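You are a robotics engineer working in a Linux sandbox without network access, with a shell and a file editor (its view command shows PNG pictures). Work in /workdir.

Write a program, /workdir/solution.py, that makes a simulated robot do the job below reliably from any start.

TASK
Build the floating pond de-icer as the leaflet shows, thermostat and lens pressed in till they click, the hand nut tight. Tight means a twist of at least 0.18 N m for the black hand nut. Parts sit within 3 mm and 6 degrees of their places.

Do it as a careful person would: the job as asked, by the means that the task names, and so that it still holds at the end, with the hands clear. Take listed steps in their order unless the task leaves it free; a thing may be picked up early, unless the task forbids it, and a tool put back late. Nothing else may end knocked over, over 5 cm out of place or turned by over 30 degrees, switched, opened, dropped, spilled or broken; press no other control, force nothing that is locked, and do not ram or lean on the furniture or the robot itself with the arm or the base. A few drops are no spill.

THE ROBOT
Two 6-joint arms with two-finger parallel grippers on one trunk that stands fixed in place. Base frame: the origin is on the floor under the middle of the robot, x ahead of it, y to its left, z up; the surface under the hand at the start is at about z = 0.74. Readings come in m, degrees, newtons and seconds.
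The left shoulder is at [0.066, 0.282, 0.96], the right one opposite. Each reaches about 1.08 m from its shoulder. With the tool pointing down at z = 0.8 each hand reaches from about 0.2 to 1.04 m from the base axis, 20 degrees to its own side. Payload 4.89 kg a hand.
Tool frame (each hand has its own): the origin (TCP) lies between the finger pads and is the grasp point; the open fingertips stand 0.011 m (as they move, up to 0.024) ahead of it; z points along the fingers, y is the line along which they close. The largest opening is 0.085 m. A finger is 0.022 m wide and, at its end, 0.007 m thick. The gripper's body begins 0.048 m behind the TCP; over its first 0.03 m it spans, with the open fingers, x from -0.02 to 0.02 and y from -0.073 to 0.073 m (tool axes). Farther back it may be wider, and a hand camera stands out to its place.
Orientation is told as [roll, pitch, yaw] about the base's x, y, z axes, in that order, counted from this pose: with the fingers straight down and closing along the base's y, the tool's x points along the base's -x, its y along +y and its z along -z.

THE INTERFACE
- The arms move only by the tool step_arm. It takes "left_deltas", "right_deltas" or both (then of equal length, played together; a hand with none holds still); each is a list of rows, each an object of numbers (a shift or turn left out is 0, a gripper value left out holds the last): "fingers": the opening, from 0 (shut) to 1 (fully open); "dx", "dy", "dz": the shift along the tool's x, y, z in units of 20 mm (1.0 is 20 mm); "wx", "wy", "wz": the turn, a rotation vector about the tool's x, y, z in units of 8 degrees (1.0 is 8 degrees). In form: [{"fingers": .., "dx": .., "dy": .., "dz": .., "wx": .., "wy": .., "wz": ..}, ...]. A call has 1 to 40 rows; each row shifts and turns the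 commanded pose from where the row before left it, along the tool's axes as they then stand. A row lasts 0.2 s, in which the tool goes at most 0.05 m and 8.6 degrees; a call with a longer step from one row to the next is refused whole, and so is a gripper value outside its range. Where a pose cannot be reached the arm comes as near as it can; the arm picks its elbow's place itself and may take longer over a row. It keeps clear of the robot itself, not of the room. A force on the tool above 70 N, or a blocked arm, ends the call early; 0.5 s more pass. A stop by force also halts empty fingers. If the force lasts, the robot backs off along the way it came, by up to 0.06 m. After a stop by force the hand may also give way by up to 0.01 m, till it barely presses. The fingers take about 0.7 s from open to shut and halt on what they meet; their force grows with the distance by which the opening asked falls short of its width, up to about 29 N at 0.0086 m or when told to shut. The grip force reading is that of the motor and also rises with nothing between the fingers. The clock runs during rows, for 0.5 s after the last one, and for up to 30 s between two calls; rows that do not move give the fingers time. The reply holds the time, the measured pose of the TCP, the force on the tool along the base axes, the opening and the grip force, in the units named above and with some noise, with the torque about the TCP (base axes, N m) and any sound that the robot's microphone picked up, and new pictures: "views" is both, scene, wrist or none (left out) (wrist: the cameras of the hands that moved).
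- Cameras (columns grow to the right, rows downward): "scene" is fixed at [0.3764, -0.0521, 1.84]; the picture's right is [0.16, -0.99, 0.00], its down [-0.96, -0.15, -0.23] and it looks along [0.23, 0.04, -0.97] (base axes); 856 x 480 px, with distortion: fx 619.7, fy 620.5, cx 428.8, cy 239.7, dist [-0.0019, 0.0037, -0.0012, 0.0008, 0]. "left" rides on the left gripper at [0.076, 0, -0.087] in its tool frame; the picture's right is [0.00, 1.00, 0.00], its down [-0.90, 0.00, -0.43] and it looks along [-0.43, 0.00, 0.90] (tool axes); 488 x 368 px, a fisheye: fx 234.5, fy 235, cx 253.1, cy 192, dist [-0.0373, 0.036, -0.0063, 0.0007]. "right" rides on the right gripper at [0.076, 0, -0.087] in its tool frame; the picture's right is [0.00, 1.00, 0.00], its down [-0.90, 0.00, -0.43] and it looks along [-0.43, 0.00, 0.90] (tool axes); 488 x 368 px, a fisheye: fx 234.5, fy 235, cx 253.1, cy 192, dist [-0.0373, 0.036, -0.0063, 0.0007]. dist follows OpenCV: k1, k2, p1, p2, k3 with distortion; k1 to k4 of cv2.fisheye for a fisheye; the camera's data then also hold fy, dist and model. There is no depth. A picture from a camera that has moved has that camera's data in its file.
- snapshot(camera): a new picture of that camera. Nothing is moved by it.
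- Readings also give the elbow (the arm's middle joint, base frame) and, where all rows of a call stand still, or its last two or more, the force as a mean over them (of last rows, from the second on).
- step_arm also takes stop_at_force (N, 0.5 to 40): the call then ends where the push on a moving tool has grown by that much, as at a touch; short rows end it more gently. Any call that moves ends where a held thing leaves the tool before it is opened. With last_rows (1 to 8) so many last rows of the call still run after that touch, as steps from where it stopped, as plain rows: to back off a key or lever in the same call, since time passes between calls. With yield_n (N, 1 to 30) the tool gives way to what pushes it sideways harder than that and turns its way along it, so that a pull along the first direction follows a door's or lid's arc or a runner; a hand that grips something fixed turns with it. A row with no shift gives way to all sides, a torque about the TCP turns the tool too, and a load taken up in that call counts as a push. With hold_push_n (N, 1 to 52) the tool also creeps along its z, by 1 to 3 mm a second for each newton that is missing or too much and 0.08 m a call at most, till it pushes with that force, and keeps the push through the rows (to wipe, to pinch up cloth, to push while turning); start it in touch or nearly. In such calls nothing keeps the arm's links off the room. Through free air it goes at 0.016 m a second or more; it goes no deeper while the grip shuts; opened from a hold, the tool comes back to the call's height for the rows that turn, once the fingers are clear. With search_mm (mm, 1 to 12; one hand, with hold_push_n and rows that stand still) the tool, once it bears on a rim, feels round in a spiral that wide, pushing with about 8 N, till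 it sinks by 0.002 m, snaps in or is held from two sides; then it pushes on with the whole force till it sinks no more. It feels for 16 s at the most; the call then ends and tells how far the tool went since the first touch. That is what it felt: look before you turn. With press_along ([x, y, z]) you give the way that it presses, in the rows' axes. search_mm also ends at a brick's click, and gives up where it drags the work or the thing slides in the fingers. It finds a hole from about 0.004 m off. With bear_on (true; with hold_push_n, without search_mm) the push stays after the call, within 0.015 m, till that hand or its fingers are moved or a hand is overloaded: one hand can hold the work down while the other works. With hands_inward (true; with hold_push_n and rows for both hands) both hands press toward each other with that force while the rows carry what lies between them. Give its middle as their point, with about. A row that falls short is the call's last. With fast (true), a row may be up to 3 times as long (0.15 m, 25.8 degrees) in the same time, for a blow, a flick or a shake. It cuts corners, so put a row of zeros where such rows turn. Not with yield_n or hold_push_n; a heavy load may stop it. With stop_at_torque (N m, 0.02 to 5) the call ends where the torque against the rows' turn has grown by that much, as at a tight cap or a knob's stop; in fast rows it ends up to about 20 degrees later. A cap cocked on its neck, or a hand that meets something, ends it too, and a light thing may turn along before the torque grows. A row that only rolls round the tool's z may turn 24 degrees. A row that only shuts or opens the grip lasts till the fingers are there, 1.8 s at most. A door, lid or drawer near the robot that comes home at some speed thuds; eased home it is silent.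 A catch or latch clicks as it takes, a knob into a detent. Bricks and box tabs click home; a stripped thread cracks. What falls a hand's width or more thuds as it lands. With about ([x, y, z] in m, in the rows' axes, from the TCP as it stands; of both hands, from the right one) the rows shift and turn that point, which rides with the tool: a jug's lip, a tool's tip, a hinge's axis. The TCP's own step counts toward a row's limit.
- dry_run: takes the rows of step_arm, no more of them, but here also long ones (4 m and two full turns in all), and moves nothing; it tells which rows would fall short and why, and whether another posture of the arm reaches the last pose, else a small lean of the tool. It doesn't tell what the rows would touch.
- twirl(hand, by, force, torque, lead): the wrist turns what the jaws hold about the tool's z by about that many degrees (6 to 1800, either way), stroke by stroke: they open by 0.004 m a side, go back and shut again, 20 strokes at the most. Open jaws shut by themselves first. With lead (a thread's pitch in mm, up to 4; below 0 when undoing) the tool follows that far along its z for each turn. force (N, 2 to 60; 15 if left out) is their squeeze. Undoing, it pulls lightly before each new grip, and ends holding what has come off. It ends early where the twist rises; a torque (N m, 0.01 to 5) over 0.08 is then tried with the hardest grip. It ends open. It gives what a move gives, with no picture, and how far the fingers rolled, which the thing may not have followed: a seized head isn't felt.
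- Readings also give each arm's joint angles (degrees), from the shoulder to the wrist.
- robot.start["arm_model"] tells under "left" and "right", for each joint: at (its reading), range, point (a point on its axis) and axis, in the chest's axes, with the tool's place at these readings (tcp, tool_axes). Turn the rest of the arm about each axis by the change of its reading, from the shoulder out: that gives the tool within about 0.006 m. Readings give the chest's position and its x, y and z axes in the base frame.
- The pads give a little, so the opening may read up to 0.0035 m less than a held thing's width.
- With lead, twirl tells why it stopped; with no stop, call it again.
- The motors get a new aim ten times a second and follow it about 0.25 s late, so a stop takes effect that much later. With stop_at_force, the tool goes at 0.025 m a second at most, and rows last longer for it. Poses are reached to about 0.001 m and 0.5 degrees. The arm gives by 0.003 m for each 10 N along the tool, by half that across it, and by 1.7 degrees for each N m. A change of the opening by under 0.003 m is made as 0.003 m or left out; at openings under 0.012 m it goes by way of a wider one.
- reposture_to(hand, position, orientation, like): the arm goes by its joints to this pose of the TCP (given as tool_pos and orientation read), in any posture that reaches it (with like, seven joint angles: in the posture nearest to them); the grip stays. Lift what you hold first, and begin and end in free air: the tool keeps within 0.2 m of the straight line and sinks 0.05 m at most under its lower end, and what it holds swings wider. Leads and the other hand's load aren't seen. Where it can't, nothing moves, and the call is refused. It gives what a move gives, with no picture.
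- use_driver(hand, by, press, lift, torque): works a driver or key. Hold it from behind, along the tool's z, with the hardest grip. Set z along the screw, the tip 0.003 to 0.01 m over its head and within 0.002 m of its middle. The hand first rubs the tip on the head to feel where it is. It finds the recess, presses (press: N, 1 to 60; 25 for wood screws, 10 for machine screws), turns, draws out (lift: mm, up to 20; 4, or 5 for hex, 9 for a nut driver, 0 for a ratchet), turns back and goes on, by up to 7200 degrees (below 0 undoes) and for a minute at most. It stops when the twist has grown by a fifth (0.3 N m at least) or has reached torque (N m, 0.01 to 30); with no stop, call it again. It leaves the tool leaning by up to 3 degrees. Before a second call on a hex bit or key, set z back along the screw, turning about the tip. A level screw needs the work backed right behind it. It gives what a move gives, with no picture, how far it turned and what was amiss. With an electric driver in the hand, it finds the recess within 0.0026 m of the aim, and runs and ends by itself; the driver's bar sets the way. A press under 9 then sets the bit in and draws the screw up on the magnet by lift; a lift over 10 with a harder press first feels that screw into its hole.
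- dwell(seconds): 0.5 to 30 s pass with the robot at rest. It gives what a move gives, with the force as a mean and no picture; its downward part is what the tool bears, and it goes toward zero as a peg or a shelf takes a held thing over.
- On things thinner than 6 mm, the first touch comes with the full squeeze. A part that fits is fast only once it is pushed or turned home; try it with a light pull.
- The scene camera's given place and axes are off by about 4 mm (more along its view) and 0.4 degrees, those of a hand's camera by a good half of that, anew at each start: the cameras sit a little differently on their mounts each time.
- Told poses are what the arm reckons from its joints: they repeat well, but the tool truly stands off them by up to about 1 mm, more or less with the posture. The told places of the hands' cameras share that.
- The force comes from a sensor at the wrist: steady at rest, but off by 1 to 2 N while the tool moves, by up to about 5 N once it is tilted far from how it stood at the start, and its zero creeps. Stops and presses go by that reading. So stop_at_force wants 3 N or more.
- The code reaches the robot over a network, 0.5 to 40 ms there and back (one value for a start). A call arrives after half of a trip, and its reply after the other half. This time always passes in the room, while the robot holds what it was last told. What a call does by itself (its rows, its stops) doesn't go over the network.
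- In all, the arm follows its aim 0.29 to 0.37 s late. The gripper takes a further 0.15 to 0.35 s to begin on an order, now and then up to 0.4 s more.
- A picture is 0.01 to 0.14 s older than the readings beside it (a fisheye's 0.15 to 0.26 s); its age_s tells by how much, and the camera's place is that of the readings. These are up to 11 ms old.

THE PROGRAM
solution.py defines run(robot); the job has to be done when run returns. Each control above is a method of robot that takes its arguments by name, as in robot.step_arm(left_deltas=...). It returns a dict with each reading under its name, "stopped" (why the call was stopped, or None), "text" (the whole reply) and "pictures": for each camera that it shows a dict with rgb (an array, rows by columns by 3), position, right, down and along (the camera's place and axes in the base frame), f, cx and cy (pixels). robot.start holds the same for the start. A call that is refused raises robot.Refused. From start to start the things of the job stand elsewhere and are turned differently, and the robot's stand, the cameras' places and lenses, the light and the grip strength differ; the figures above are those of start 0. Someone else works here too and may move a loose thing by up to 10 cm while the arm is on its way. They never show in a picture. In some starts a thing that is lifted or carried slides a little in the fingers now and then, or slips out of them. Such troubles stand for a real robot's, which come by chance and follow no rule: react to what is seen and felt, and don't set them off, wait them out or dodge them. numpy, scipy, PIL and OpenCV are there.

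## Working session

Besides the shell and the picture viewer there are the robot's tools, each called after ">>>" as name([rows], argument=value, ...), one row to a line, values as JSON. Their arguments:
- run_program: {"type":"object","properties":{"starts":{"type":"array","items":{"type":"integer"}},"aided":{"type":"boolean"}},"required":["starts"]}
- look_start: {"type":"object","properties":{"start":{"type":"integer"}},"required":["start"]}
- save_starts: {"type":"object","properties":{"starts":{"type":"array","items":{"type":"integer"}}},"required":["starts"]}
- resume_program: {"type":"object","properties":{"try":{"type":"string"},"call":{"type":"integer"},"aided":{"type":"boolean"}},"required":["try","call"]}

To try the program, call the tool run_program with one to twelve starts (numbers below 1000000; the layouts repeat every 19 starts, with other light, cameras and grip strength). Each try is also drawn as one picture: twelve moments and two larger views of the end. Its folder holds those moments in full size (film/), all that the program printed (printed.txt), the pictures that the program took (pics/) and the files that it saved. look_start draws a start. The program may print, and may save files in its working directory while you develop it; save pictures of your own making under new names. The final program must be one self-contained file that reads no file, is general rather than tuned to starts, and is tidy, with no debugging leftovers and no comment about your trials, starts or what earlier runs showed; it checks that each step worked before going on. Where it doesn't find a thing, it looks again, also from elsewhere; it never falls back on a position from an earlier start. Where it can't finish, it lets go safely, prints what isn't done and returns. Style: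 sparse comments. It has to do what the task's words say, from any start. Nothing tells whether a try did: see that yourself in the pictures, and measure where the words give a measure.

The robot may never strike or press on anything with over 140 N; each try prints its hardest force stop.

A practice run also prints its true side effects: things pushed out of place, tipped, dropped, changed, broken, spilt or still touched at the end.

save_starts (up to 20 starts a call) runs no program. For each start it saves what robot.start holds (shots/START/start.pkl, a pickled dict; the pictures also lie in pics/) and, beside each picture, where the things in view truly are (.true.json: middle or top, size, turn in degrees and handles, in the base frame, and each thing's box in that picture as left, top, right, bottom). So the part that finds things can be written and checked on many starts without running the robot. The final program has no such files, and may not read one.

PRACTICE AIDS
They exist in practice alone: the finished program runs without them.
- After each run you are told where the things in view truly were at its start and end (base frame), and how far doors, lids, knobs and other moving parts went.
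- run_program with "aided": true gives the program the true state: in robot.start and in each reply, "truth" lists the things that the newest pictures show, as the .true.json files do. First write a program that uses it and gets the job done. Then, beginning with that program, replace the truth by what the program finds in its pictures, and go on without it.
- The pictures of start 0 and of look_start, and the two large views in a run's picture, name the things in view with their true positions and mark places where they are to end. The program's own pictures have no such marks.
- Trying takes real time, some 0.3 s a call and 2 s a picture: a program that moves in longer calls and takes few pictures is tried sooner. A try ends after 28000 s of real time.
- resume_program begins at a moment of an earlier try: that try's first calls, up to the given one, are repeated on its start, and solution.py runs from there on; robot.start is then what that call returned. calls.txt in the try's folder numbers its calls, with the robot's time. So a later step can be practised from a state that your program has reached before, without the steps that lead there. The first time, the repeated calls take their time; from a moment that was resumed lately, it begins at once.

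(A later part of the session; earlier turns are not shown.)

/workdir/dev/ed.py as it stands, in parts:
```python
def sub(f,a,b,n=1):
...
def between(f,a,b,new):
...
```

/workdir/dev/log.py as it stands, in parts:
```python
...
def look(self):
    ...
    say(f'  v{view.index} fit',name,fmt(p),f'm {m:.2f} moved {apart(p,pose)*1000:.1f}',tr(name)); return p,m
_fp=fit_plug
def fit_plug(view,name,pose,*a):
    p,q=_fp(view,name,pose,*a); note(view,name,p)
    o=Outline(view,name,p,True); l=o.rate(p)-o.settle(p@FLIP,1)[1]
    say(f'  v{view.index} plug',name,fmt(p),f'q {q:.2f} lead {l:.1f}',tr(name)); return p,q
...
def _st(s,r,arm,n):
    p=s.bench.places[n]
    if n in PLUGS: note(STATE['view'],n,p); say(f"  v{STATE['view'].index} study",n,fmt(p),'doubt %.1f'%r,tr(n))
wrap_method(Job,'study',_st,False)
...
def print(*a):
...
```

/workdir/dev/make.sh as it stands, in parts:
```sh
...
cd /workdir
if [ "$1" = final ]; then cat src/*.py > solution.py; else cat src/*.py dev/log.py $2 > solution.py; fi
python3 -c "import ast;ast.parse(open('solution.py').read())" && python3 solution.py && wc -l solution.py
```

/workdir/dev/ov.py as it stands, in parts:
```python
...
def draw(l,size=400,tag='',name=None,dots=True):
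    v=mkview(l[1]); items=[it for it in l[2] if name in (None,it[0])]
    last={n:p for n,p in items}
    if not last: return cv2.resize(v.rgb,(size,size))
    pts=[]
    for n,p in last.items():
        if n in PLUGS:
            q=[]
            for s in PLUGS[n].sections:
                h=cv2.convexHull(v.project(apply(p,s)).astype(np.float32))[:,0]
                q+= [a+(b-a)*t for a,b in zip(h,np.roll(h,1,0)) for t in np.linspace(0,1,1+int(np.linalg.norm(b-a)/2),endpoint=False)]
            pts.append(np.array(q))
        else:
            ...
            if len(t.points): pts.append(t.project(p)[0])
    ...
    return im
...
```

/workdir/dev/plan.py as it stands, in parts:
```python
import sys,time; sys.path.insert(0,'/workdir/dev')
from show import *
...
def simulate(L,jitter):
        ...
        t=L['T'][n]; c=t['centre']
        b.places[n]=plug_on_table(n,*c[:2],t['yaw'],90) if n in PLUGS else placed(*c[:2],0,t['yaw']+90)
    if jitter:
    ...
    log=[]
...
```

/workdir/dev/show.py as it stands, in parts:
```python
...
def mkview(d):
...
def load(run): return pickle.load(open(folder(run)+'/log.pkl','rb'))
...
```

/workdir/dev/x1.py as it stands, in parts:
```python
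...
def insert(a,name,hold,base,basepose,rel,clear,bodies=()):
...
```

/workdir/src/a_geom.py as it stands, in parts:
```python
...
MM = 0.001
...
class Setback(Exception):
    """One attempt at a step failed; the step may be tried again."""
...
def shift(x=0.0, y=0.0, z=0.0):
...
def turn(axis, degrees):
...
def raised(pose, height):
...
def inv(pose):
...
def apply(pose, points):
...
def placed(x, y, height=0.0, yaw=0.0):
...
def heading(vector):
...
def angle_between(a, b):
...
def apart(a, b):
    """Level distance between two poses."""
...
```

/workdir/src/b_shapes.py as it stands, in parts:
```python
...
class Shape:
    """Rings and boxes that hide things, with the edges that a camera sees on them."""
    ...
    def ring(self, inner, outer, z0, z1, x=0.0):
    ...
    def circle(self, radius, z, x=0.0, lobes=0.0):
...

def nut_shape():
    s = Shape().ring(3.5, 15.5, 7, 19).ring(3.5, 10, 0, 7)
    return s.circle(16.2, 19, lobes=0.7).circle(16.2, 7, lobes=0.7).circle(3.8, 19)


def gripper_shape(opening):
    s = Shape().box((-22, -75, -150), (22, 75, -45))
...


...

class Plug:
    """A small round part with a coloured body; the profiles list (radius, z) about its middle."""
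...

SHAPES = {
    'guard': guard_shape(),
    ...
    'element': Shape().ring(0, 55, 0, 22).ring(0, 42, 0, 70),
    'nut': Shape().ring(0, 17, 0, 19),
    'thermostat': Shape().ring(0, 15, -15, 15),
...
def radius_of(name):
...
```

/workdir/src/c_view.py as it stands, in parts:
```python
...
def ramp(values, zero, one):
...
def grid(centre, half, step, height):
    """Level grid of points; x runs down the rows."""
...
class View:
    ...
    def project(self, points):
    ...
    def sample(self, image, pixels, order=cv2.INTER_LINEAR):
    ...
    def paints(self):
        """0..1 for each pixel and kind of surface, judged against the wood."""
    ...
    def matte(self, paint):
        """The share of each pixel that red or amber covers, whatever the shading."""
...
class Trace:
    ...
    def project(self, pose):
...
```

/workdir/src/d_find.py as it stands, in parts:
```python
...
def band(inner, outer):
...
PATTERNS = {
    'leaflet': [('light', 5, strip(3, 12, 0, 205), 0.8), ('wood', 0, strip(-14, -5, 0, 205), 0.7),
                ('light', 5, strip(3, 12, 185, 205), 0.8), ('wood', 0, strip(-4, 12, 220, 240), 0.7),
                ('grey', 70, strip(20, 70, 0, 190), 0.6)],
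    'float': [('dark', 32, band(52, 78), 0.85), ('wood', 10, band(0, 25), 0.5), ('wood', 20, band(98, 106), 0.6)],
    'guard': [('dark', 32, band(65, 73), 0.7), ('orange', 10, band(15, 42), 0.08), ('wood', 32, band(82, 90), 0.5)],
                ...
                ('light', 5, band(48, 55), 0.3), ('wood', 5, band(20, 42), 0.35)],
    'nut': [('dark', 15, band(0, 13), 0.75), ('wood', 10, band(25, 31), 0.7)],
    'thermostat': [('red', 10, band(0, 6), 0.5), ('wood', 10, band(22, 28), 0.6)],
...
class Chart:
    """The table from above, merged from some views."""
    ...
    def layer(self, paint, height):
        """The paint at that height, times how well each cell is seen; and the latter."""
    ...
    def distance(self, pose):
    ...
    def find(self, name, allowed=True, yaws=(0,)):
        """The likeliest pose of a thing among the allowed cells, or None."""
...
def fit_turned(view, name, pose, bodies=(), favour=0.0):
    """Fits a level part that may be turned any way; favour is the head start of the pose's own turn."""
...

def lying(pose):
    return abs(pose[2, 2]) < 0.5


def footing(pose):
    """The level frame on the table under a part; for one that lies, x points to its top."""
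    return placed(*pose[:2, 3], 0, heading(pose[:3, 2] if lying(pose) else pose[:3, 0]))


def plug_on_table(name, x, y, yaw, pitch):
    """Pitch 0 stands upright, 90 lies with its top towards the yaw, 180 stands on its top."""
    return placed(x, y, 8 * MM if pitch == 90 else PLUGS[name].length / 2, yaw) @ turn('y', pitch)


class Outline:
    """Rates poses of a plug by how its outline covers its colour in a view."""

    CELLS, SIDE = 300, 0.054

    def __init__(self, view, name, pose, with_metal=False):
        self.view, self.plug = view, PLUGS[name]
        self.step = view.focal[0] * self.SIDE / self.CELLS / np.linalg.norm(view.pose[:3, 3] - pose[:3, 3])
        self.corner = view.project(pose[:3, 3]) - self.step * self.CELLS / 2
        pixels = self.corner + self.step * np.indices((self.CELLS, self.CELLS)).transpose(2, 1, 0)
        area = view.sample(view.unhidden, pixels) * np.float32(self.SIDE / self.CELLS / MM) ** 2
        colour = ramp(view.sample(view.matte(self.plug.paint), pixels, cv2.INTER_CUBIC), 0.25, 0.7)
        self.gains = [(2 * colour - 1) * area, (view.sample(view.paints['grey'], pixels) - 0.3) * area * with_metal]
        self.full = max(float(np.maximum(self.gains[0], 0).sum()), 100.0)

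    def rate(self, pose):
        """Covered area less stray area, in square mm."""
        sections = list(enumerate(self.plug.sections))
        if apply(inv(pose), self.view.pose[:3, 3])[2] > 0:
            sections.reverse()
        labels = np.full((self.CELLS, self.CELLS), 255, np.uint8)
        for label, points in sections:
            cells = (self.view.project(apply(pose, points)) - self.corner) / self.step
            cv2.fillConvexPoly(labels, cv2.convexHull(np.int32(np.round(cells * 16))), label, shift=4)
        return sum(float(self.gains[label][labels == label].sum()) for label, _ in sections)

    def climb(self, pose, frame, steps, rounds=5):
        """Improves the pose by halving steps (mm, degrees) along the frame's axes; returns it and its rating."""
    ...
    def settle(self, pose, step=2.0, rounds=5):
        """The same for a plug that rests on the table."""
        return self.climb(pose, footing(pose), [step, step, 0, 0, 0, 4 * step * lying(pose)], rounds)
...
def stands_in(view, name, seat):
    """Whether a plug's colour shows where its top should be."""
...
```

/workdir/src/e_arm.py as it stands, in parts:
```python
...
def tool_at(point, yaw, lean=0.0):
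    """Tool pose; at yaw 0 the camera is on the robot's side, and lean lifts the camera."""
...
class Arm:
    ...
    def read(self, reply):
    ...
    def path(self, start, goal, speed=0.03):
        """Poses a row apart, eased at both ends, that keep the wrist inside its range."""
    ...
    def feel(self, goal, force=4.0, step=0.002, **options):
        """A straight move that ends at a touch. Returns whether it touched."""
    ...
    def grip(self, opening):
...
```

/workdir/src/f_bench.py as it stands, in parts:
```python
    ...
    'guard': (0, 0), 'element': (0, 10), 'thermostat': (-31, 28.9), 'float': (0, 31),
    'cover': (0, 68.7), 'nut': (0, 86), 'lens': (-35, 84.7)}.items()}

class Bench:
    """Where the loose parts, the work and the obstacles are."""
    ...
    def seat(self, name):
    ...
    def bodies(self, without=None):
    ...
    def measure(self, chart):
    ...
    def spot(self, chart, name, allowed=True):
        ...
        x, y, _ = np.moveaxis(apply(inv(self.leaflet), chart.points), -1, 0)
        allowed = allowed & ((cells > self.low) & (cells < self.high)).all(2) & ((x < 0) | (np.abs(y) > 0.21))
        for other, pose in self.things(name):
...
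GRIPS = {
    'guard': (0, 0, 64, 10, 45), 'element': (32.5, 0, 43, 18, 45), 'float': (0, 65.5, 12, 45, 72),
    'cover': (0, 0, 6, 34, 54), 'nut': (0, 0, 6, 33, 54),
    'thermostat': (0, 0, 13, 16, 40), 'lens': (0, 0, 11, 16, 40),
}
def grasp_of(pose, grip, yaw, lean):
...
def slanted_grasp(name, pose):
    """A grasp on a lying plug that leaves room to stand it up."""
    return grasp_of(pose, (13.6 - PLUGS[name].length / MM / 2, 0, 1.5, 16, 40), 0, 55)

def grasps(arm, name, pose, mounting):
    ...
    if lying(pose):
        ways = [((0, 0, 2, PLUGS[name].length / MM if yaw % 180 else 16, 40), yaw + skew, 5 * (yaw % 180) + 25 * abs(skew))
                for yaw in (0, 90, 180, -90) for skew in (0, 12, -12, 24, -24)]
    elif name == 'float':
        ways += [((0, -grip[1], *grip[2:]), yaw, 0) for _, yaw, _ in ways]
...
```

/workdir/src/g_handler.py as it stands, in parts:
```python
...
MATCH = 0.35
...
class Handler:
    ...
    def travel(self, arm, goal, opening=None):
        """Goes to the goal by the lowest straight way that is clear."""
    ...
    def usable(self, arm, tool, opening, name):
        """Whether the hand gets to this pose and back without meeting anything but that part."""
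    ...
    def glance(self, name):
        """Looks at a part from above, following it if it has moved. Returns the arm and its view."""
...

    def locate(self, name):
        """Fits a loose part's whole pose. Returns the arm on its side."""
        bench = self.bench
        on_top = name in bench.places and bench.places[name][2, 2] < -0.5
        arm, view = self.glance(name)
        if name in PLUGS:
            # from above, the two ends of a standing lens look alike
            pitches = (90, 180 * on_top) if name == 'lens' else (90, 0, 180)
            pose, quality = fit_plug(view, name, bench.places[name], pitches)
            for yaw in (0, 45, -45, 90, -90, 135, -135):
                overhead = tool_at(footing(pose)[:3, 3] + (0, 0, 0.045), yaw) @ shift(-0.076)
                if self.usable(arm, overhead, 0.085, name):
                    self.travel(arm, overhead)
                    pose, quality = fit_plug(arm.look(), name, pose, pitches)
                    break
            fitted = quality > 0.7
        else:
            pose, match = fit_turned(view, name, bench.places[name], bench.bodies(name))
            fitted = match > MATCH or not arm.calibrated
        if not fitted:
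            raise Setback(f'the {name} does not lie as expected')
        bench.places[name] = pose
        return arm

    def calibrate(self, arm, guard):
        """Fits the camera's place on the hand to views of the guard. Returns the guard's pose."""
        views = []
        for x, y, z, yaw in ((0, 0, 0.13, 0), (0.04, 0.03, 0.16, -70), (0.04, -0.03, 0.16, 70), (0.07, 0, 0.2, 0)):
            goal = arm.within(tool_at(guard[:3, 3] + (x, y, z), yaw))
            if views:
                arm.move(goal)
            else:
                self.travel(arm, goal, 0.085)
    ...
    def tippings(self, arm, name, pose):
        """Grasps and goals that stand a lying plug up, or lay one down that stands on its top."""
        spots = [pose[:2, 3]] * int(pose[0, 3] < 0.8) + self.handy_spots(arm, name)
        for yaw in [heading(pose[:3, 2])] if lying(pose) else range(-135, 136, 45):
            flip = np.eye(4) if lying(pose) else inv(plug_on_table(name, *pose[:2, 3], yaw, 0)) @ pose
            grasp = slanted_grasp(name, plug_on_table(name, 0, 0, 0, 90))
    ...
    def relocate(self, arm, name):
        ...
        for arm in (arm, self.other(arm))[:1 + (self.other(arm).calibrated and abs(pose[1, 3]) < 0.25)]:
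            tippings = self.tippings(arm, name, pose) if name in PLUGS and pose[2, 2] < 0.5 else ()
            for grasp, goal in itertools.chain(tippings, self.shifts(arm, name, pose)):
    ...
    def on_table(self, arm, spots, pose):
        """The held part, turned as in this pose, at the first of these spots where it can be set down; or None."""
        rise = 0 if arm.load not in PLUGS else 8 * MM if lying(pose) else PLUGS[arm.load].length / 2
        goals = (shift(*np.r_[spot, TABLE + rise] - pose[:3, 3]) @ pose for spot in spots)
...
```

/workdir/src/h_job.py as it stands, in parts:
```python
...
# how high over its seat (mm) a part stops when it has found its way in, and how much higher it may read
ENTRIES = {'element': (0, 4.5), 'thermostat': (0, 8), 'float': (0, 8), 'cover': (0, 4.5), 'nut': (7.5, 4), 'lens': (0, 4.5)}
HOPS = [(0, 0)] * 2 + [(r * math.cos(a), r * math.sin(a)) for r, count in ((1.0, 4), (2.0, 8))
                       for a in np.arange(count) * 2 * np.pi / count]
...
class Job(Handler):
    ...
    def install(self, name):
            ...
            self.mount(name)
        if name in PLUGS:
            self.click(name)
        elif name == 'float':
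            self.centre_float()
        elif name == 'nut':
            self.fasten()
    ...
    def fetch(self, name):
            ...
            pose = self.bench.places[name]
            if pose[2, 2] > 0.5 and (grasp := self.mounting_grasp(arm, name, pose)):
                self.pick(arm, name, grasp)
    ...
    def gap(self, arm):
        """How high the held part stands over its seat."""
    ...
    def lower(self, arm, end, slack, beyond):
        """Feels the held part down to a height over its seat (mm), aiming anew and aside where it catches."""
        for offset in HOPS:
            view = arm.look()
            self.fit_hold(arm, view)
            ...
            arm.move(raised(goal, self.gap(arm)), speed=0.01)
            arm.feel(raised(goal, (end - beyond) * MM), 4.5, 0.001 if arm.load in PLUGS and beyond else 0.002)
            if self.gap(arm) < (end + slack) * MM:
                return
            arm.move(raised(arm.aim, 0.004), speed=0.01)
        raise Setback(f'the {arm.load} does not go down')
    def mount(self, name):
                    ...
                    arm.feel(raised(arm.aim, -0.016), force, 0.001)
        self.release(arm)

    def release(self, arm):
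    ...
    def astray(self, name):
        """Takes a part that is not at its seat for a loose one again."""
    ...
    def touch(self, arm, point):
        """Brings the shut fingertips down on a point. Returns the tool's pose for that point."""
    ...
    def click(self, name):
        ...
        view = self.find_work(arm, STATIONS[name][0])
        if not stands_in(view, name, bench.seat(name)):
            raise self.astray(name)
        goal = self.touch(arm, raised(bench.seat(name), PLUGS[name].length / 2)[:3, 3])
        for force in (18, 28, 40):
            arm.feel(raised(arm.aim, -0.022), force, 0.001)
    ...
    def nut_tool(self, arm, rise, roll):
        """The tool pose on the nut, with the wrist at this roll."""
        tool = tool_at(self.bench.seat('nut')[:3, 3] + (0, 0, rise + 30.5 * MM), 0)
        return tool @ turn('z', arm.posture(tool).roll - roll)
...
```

```bash
cd /workdir && cp -r src dev/src_v18 && cat > /tmp/e4.py <<'EOF'
exec(open('dev/ed.py').read())
between('src/b_shapes.py','def nut_shape():','def gripper_shape','''def nut_shape():
    s = Shape().ring(3.5, 15.5, -2.5, 9.5).ring(3.5, 10, -9.5, -2.5)
    return s.circle(16.2, 9.5, lobes=0.7).circle(16.2, -2.5, lobes=0.7).circle(3.8, 9.5)


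''')
between('src/b_shapes.py','class Plug:','SHAPES = {','''class Small:
    """A small round part that may stand, lie or stand on its top.

    Its sections, from the top down, each have a paint and a profile of (radius, z) about its middle.
    """

    def __init__(self, *sections):
        angles = np.linspace(0, 2 * np.pi, 32, endpoint=False)
        self.paints = [paint for paint, _ in sections]
        self.sections = [np.array([(r * math.cos(a), r * math.sin(a), z) for r, z in profile for a in angles]) * MM
                         for _, profile in sections]
        self.length = np.ptp(np.vstack(self.sections)[:, 2])

    def rise(self, pose):
        """How high its middle is when it rests turned like this."""
        return -(np.vstack(self.sections) @ pose[2, :3]).min()


SMALLS = {
    'thermostat': Small(('red', [(8, -2.5), (8, 11.5), (7, 12.5)]), ('grey', [(8, -12.5), (8, -2.5)])),
    'lens': Small(('amber', [(8, -11), (8, 8), (6.5, 11)])),
    'nut': Small(('dark', [(16, -2.5), (16, 9.5)]), ('dark', [(10, -9.5), (10, -2.5)]), ('amber', [(8, -9.5)])),
}
PLUGS = ('thermostat', 'lens')

''')
sub('src/b_shapes.py',"'nut': Shape().ring(0, 17, 0, 19),","'nut': Shape().ring(0, 18, -12, 16),")
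sub('src/d_find.py',"'nut': [('dark', 15, band(0, 13), 0.75),","'nut': [('dark', 15, band(0, 15), 0.6),")
between('src/d_find.py','def lying(','    def climb(','''def lying(pose):
    return abs(pose[2, 2]) < 0.8


def upright(pose):
    return pose[2, 2] > 0.8


def footing(pose):
    """The level frame on the table under a part; for one that lies, x points to its top."""
    return placed(*pose[:2, 3], 0, heading(pose[:3, 2] if lying(pose) else pose[:3, 0]))


def resting(name, x, y, yaw, pitch):
    """A small part on the table: at pitch 0 upright, at 90 with its top towards the yaw, at 180 on its top."""
    pose = placed(x, y, 0, yaw) @ turn('y', pitch)
    return raised(pose, SMALLS[name].rise(pose))


class Outline:
    """Rates poses of a small part by how its outline covers its colours in a view."""

    CELLS, SIDE = 300, 0.054

    def __init__(self, view, name, pose, with_metal=False):
        self.view, self.small = view, SMALLS[name]
        self.step = view.focal[0] * self.SIDE / self.CELLS / np.linalg.norm(view.pose[:3, 3] - pose[:3, 3])
        self.corner = view.project(pose[:3, 3]) - self.step * self.CELLS / 2
        pixels = self.corner + self.step * np.indices((self.CELLS, self.CELLS)).transpose(2, 1, 0)
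        area = view.sample(view.unhidden, pixels) * np.float32(self.SIDE / self.CELLS / MM) ** 2
        self.gains = []
        for paint in self.small.paints:
            if paint == 'grey':
                gain = (view.sample(view.paints[paint], pixels) - 0.3) * with_metal
            else:
                share = view.paints[paint] if paint == 'dark' else view.matte(paint)
                gain = 2 * ramp(view.sample(share, pixels, cv2.INTER_CUBIC), 0.25, 0.7) - 1
            self.gains.append(gain * area)
        self.full = max(float(np.maximum(self.gains[0], 0).sum()), 100.0)

    def rate(self, pose):
        """Covered area less stray area, in square mm."""
        sections = list(enumerate(self.small.sections))
        if apply(inv(pose), self.view.pose[:3, 3])[2] > 0:
            sections.reverse()
        labels = np.full((self.CELLS, self.CELLS), 255, np.uint8)
        for label, points in sections:
            cells = (self.view.project(apply(pose, points)) - self.corner) / self.step
            cv2.fillConvexPoly(labels, cv2.convexHull(np.int32(np.round(cells * 16))), label, shift=4)
        return sum(float(self.gains[label][labels == label].sum()) for label, _ in sections)

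''')
sub('src/d_find.py',"The same for a plug that rests on the table.","The same for a part that rests on the table.")
between('src/d_find.py','def fit_plug(',None,'''def fit_small(view, name, pose, pitches):
    """Tells how a small part rests on the table. Returns its pose and the fit's quality."""
    outline = Outline(view, name, pose, with_metal=True)
    starts = [resting(name, *pose[:2, 3], yaw, pitch)
              for pitch in pitches for yaw in range(0, 360, 45 if pitch % 180 else 360)]
    pose, _ = max((outline.settle(start, 3, 4) for start in starts), key=lambda fit: fit[1])
    ways = [pose] + [pose @ UPSIDE_DOWN] * int(abs(pose[2, 2]) < 0.1)
    pose, rating = max((outline.settle(way, 1) for way in ways), key=lambda fit: fit[1])
    return pose, rating / outline.full


def shows_at(view, paint, pose, radius):
    """The share of a disc that has this paint."""
    disc = [(r * math.cos(a), r * math.sin(a), 0) for r in (radius / 3, radius) for a in range(6)]
    return view.sample(view.paints[paint], view.project(apply(pose, [disc]))).mean()


''')
sub('src/f_bench.py',"'nut': (0, 86)","'nut': (0, 95.5)")
sub('src/f_bench.py','''    """A grasp on a lying plug that leaves room to stand it up."""
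    return grasp_of(pose, (13.6 - PLUGS[name].length / MM / 2, 0, 1.5, 16, 40), 0, 55)''','''    """A grasp on a lying part that leaves room to stand it up."""
    return grasp_of(pose, (13.6 - SMALLS[name].length / MM / 2, 0, 1.5, *GRIPS[name][3:]), 0, 55)''')
between('src/f_bench.py',"        ways = [((0, 0, 2, PLUGS","    elif name == 'float':","""        across, along = (0, 0, 2, *grip[3:]), (0, 0, 2, SMALLS[name].length / MM, 40)
        ways = [(along if yaw % 180 else across, yaw + skew, 5 * (yaw % 180) + 25 * abs(skew))
                for yaw in range(-180, 180, 90 if name in PLUGS else 180) for skew in (0, 12, -12, 24, -24)]
""")
sub('src/f_bench.py',"(cells > self.low) &","(cells > self.low + 0.015) &")
between('src/g_handler.py','    def locate(','    def calibrate(','''    def locate(self, name):
        """Fits a loose part's whole pose. Returns the arm on its side."""
        bench = self.bench
        on_top = name in bench.places and bench.places[name][2, 2] < -0.8
        arm, view = self.glance(name)
        pose, fitted = bench.places[name], False
        if name not in PLUGS:
            pose, match = fit_turned(view, name, raised(pose, SMALLS[name].length / 2 if name == 'nut' else 0),
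                                     bench.bodies(name))
            fitted = match > MATCH or not arm.calibrated
            if name == 'nut':
                fitted = match > 0.6 and shows_at(view, 'dark', raised(pose, 0.009), 0.007) > 0.6
        if name in SMALLS and not fitted:
            # from above, the two ends of a standing lens look alike
            pitches = {'thermostat': (90, 0, 180), 'lens': (90, 180 * on_top), 'nut': (90, 50, 0, 180)}[name]
            pose, quality = fit_small(view, name, bench.places[name], pitches)
            for yaw in (0, 45, -45, 90, -90, 135, -135):
                overhead = tool_at(footing(pose)[:3, 3] + (0, 0, 0.045), yaw) @ shift(-0.076)
                if self.usable(arm, overhead, 0.085, name):
                    self.travel(arm, overhead)
                    view = arm.look()
                    pose, quality = fit_small(view, name, pose, pitches)
                    break
            if name == 'nut' and upright(pose):
                pose, _ = fit_turned(view, name, pose, bench.bodies(name))
            fitted = quality > 0.7
        if not fitted:
            raise Setback(f'the {name} does not lie as expected')
        bench.places[name] = pose
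        return arm

''')
sub('src/g_handler.py',"        if name in PLUGS:\n            outline","        if name in PLUGS or not upright(pose):\n            outline")
sub('src/g_handler.py',"plug_on_table(","resting(",0)
sub('src/g_handler.py',"a lying plug up","a lying part up")
sub('src/g_handler.py',"if name in PLUGS and pose[2, 2] < 0.5 else ()","if not upright(pose) else ()")
sub('src/g_handler.py',"rise = 0 if arm.load not in PLUGS else 8 * MM if lying(pose) else PLUGS[arm.load].length / 2","rise = SMALLS[arm.load].rise(pose) if arm.load in SMALLS else 0")
sub('src/g_handler.py',"goals = [resting(name, *spot, arm.sign * yaw, 90) for yaw in (45, 90, 0, -45, -90)]","pitch = angle_between(pose[:3, 2], (0, 0, 1))\n                goals = [resting(name, *spot, arm.sign * yaw, pitch) for yaw in (45, 90, 0, -45, -90)]")
sub('src/h_job.py',"if pose[2, 2] > 0.5 and (grasp","if upright(pose) and (grasp")
sub('src/h_job.py',"""        if not stands_in(view, name, bench.seat(name)):
            raise self.astray(name)
        goal = self.touch(arm, raised(bench.seat(name), PLUGS[name].length / 2)[:3, 3])
""","""        top = raised(bench.seat(name), SMALLS[name].length / 2)
        if shows_at(view, SMALLS[name].paints[0], top, 0.004) < 0.6:
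            raise self.astray(name)
        goal = self.touch(arm, top[:3, 3])
""")
sub('src/h_job.py',"rise + 30.5 * MM","rise + 21 * MM")
sub('src/h_job.py',"""            if self.gap(arm) < (end + slack) * MM:
                return
""","""            for force in (10, 16) if entering else ():
                if self.gap(arm) > 3 * MM:
                    arm.feel(raised(arm.aim, -0.016), force, 0.001)
            if self.gap(arm) < (end + slack) * MM:
                return
""")
sub('src/h_job.py',"4.5, 0.001 if arm.load in PLUGS and beyond else 0.002)","4.5, 0.001 if entering else 0.002)")
sub('src/h_job.py',"        for offset in HOPS:\n","        entering = arm.load in PLUGS and end == 0\n        for offset in HOPS:\n")
sub('src/h_job.py',"""        if name in PLUGS:
            for force in (10, 15):
                if self.gap(arm) > 3 * MM:
                    arm.feel(raised(arm.aim, -0.016), force, 0.001)
        self.release(arm)""","        self.release(arm)")
sub('src/h_job.py',"'thermostat': (0, 8), 'float'","'thermostat': (0, 4.5), 'float'")
for f in ('dev/log.py','dev/ov.py','dev/plan.py'):
    s=open(f).read().replace('fit_plug','fit_small').replace('plug_on_table','resting').replace('PLUGS[n]','SMALLS[n]'); open(f,'w').write(s)
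sub('dev/log.py',"    if n in PLUGS: note","    if n in PLUGS or not upright(p): note")
sub('dev/ov.py',"if n in PLUGS:","if n in PLUGS or n=='nut' and not upright(p):")
sub('dev/plan.py',"else placed(*c[:2],0,","else placed(*c[:2],.0095*(n=='nut'),")
sub('dev/slides.py',"nut=9.3","nut=0")
EOF
python3 /tmp/e4.py; dev/make.sh; cat > /tmp/t3.py <<'EOF'
import sys; sys.path.insert(0,'/workdir/dev')
from show import *
import show
# nut: pattern scores in surveys and glances; upright test
def score_map(c,name):
    score=1
    x,y,_=np.moveaxis(grid((0,0),.11,c.CELL,0)/MM,-1,0)
    for paint,h,region,share in PATTERNS[name]:
        k=np.float32(region(x,y)/region(x,y).sum()); have,shown=(cv2.filter2D(i,-1,k,borderType=0) for i in c.layer(paint,h))
        r=have/np.maximum(shown,.5)/share; score=score*np.minimum(r,.85+.15*r)
    return score
for st in (53,59,60,61,62,63,64,66,67,68,69,70):
    L=load(f'18:{st}'); line=f'{st} '
    sets=[range(4)]+([range(72,76),[70],[71]] if st==53 else [])
    for idx in sets:
        V=[mkview(L[i][1]) for i in idx]; c=Chart(V,(.72,0),.75); b=Bench(); b.measure(Chart([mkview(L[i][1]) for i in range(4)],(.72,0),.75))
        th=dict(L[4 if idx[0]==0 else 69][1]['things']); P=th['nut'] if idx[0]==0 else placed(.765,-.268)
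        s=score_map(c,'nut'); cells=c.points[...,:2]; x,y,_=np.moveaxis(apply(inv(b.leaflet),c.points),-1,0)
        al=((cells>b.low+.015)&(cells<b.high)).all(2)&((x<0)|(abs(y)>.21))
        for n,p in th.items():
            if n!='nut' and (idx[0] or n not in SMALLS): al&=c.distance(p)>radius_of(n)+.007
        o=s*al*(c.distance(P)>.04); k=np.unravel_index(o.argmax(),o.shape)
        line+=f'{(s*(c.distance(P)<.02)).max():.2f}/{o.max():.2f}@{np.round(cells[k],2)} '
    for i,l in enumerate(L):
        if l[2] and l[2][0][0]=='nut' and not l[1]['load'] and l[1]['opening']>.08:
            v=mkview(l[1]); p,m=fit_turned(v,'nut',placed(*l[2][0][1][:2,3],.0095)); q,ql=fit_small(v,'nut',p,(90,50,0,180))
            line+=f'| m {m:.2f} dark {shows_at(v,"dark",raised(p,.009),.007):.2f} small {angle_between(q[:3,2],[0,0,1]):.0f} q {ql:.2f} d {apart(p,q)*1000:.1f}'
    print(line)
L=load('18:53')
for i in (70,71):
    v=mkview(L[i][1]); P=Chart([v],(.77,-.27),.1).find('nut'); p,m=fit_turned(v,'nut',raised(P,.0095)); q,ql=fit_small(v,'nut',P,(90,50,0,180)); print(P[:2,3],m,shows_at(v,"dark",raised(p,.009),.007),angle_between(q[:3,2],[0,0,1]),ql,q[:2,3])
EOF
python3 /tmp/t3.py
```

```text
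1818 solution.py
53 1.14/0.68@[ 1.01 -0.62] 0.36/0.75@[0.57 0.08] 0.79/0.09@[ 0.54 -0.01] 0.78/0.50@[ 1.01 -0.66] | m 0.77 dark 0.56 small 0 q 0.89 d 0.3
59 1.15/1.04@[1.11 0.57] | m 0.87 dark 0.66 small 50 q 0.89 d 2.0| m 0.84 dark 0.55 small 0 q 0.92 d 0.3
60 1.14/0.90@[1.07 0.52] | m 0.81 dark 0.51 small 50 q 0.87 d 1.9| m 0.79 dark 0.58 small 0 q 0.90 d 0.5| m 0.80 dark 0.62 small 0 q 0.90 d 0.5
61 1.13/0.97@[ 1.11 -0.51] | m 0.79 dark 0.55 small 50 q 0.88 d 1.9
62 1.15/0.92@[1.07 0.51] | m 0.83 dark 0.56 small 0 q 0.90 d 0.3
63 1.14/1.01@[ 1.12 -0.48] | m 0.84 dark 0.57 small 50 q 0.87 d 1.6| m 0.78 dark 0.59 small 50 q 0.88 d 2.4
64 1.14/0.70@[ 1.06 -0.54] | m 0.80 dark 0.66 small 50 q 0.88 d 2.1
66 1.14/1.03@[ 1.16 -0.48] | m 0.77 dark 0.55 small 50 q 0.86 d 2.6
67 1.13/0.70@[ 1.01 -0.58] | m 0.83 dark 0.63 small 50 q 0.87 d 1.8
68 1.14/1.04@[1.06 0.47] | m 0.74 dark 0.59 small 50 q 0.86 d 1.5| m 0.77 dark 0.58 small 50 q 0.87 d 1.7
69 1.15/1.02@[1.06 0.47] | m 0.81 dark 0.51 small 50 q 0.87 d 2.0
70 1.14/1.04@[1.11 0.57] | m 0.83 dark 0.58 small 50 q 0.86 d 1.9
[ 0.761 -0.264] 0.5581395348837209 0.0 180.0 0.27432644333640965 [ 0.7685   -0.267625]
[ 0.866 -0.189] 0.3064516129032258 0.21832854 49.99999999999999 0.45833723811962546 [ 0.87044338 -0.19438577]
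```

```bash
cd /workdir && ls && ls dev src && wc -l src/*.py && cat dev/make.sh && cat /tmp/t3.py
```

```text
dev
pics
runs
shots
solution.py
src
start0
dev:
ba.py
base.py
c10.pkl
calib0.py
colstat.py
corr.py
dims.py
ed.py
hough.py
lay.py
layouts.pkl
log.py
make.sh
ov.py
p13.py
plan.py
show.py
slides.py
src_v14
src_v18
start10.py
stats.py
sv.py
t_find.py
t_hold.py
t_plug.py
t_rel.py
t_yaw.py
tune.py
vis.py
x1.py
x2.py

src:
a_geom.py
b_shapes.py
c_view.py
d_find.py
e_arm.py
f_bench.py
g_handler.py
h_job.py
  100 src/a_geom.py
  204 src/b_shapes.py
  227 src/c_view.py
  200 src/d_find.py
  175 src/e_arm.py
  132 src/f_bench.py
  274 src/g_handler.py
  409 src/h_job.py
 1721 total
#!/bin/bash
cd /workdir
if [ "$1" = final ]; then cat src/*.py > solution.py; else cat src/*.py dev/log.py $2 > solution.py; fi
python3 -c "import ast;ast.parse(open('solution.py').read())" && python3 solution.py && wc -l solution.py
import sys; sys.path.insert(0,'/workdir/dev')
from show import *
import show
# nut: pattern scores in surveys and glances; upright test
def score_map(c,name):
    score=1
    x,y,_=np.moveaxis(grid((0,0),.11,c.CELL,0)/MM,-1,0)
    for paint,h,region,share in PATTERNS[name]:
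        k=np.float32(region(x,y)/region(x,y).sum()); have,shown=(cv2.filter2D(i,-1,k,borderType=0) for i in c.layer(paint,h))
        r=have/np.maximum(shown,.5)/share; score=score*np.minimum(r,.85+.15*r)
    return score
for st in (53,59,60,61,62,63,64,66,67,68,69,70):
    L=load(f'18:{st}'); line=f'{st} '
    sets=[range(4)]+([range(72,76),[70],[71]] if st==53 else [])
    for idx in sets:
        V=[mkview(L[i][1]) for i in idx]; c=Chart(V,(.72,0),.75); b=Bench(); b.measure(Chart([mkview(L[i][1]) for i in range(4)],(.72,0),.75))
        th=dict(L[4 if idx[0]==0 else 69][1]['things']); P=th['nut'] if idx[0]==0 else placed(.765,-.268)
        s=score_map(c,'nut'); cells=c.points[...,:2]; x,y,_=np.moveaxis(apply(inv(b.leaflet),c.points),-1,0)
        al=((cells>b.low+.015)&(cells<b.high)).all(2)&((x<0)|(abs(y)>.21))
        for n,p in th.items():
            if n!='nut' and (idx[0] or n not in SMALLS): al&=c.distance(p)>radius_of(n)+.007
        o=s*al*(c.distance(P)>.04); k=np.unravel_index(o.argmax(),o.shape)
        line+=f'{(s*(c.distance(P)<.02)).max():.2f}/{o.max():.2f}@{np.round(cells[k],2)} '
    for i,l in enumerate(L):
        if l[2] and l[2][0][0]=='nut' and not l[1]['load'] and l[1]['opening']>.08:
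            v=mkview(l[1]); p,m=fit_turned(v,'nut',placed(*l[2][0][1][:2,3],.0095)); q,ql=fit_small(v,'nut',p,(90,50,0,180))
            line+=f'| m {m:.2f} dark {shows_at(v,"dark",raised(p,.009),.007):.2f} small {angle_between(q[:3,2],[0,0,1]):.0f} q {ql:.2f} d {apart(p,q)*1000:.1f}'
    print(line)
L=load('18:53')
for i in (70,71):
    v=mkview(L[i][1]); P=Chart([v],(.77,-.27),.1).find('nut'); p,m=fit_turned(v,'nut',raised(P,.0095)); q,ql=fit_small(v,'nut',P,(90,50,0,180)); print(P[:2,3],m,shows_at(v,"dark",raised(p,.009),.007),angle_between(q[:3,2],[0,0,1]),ql,q[:2,3])
```

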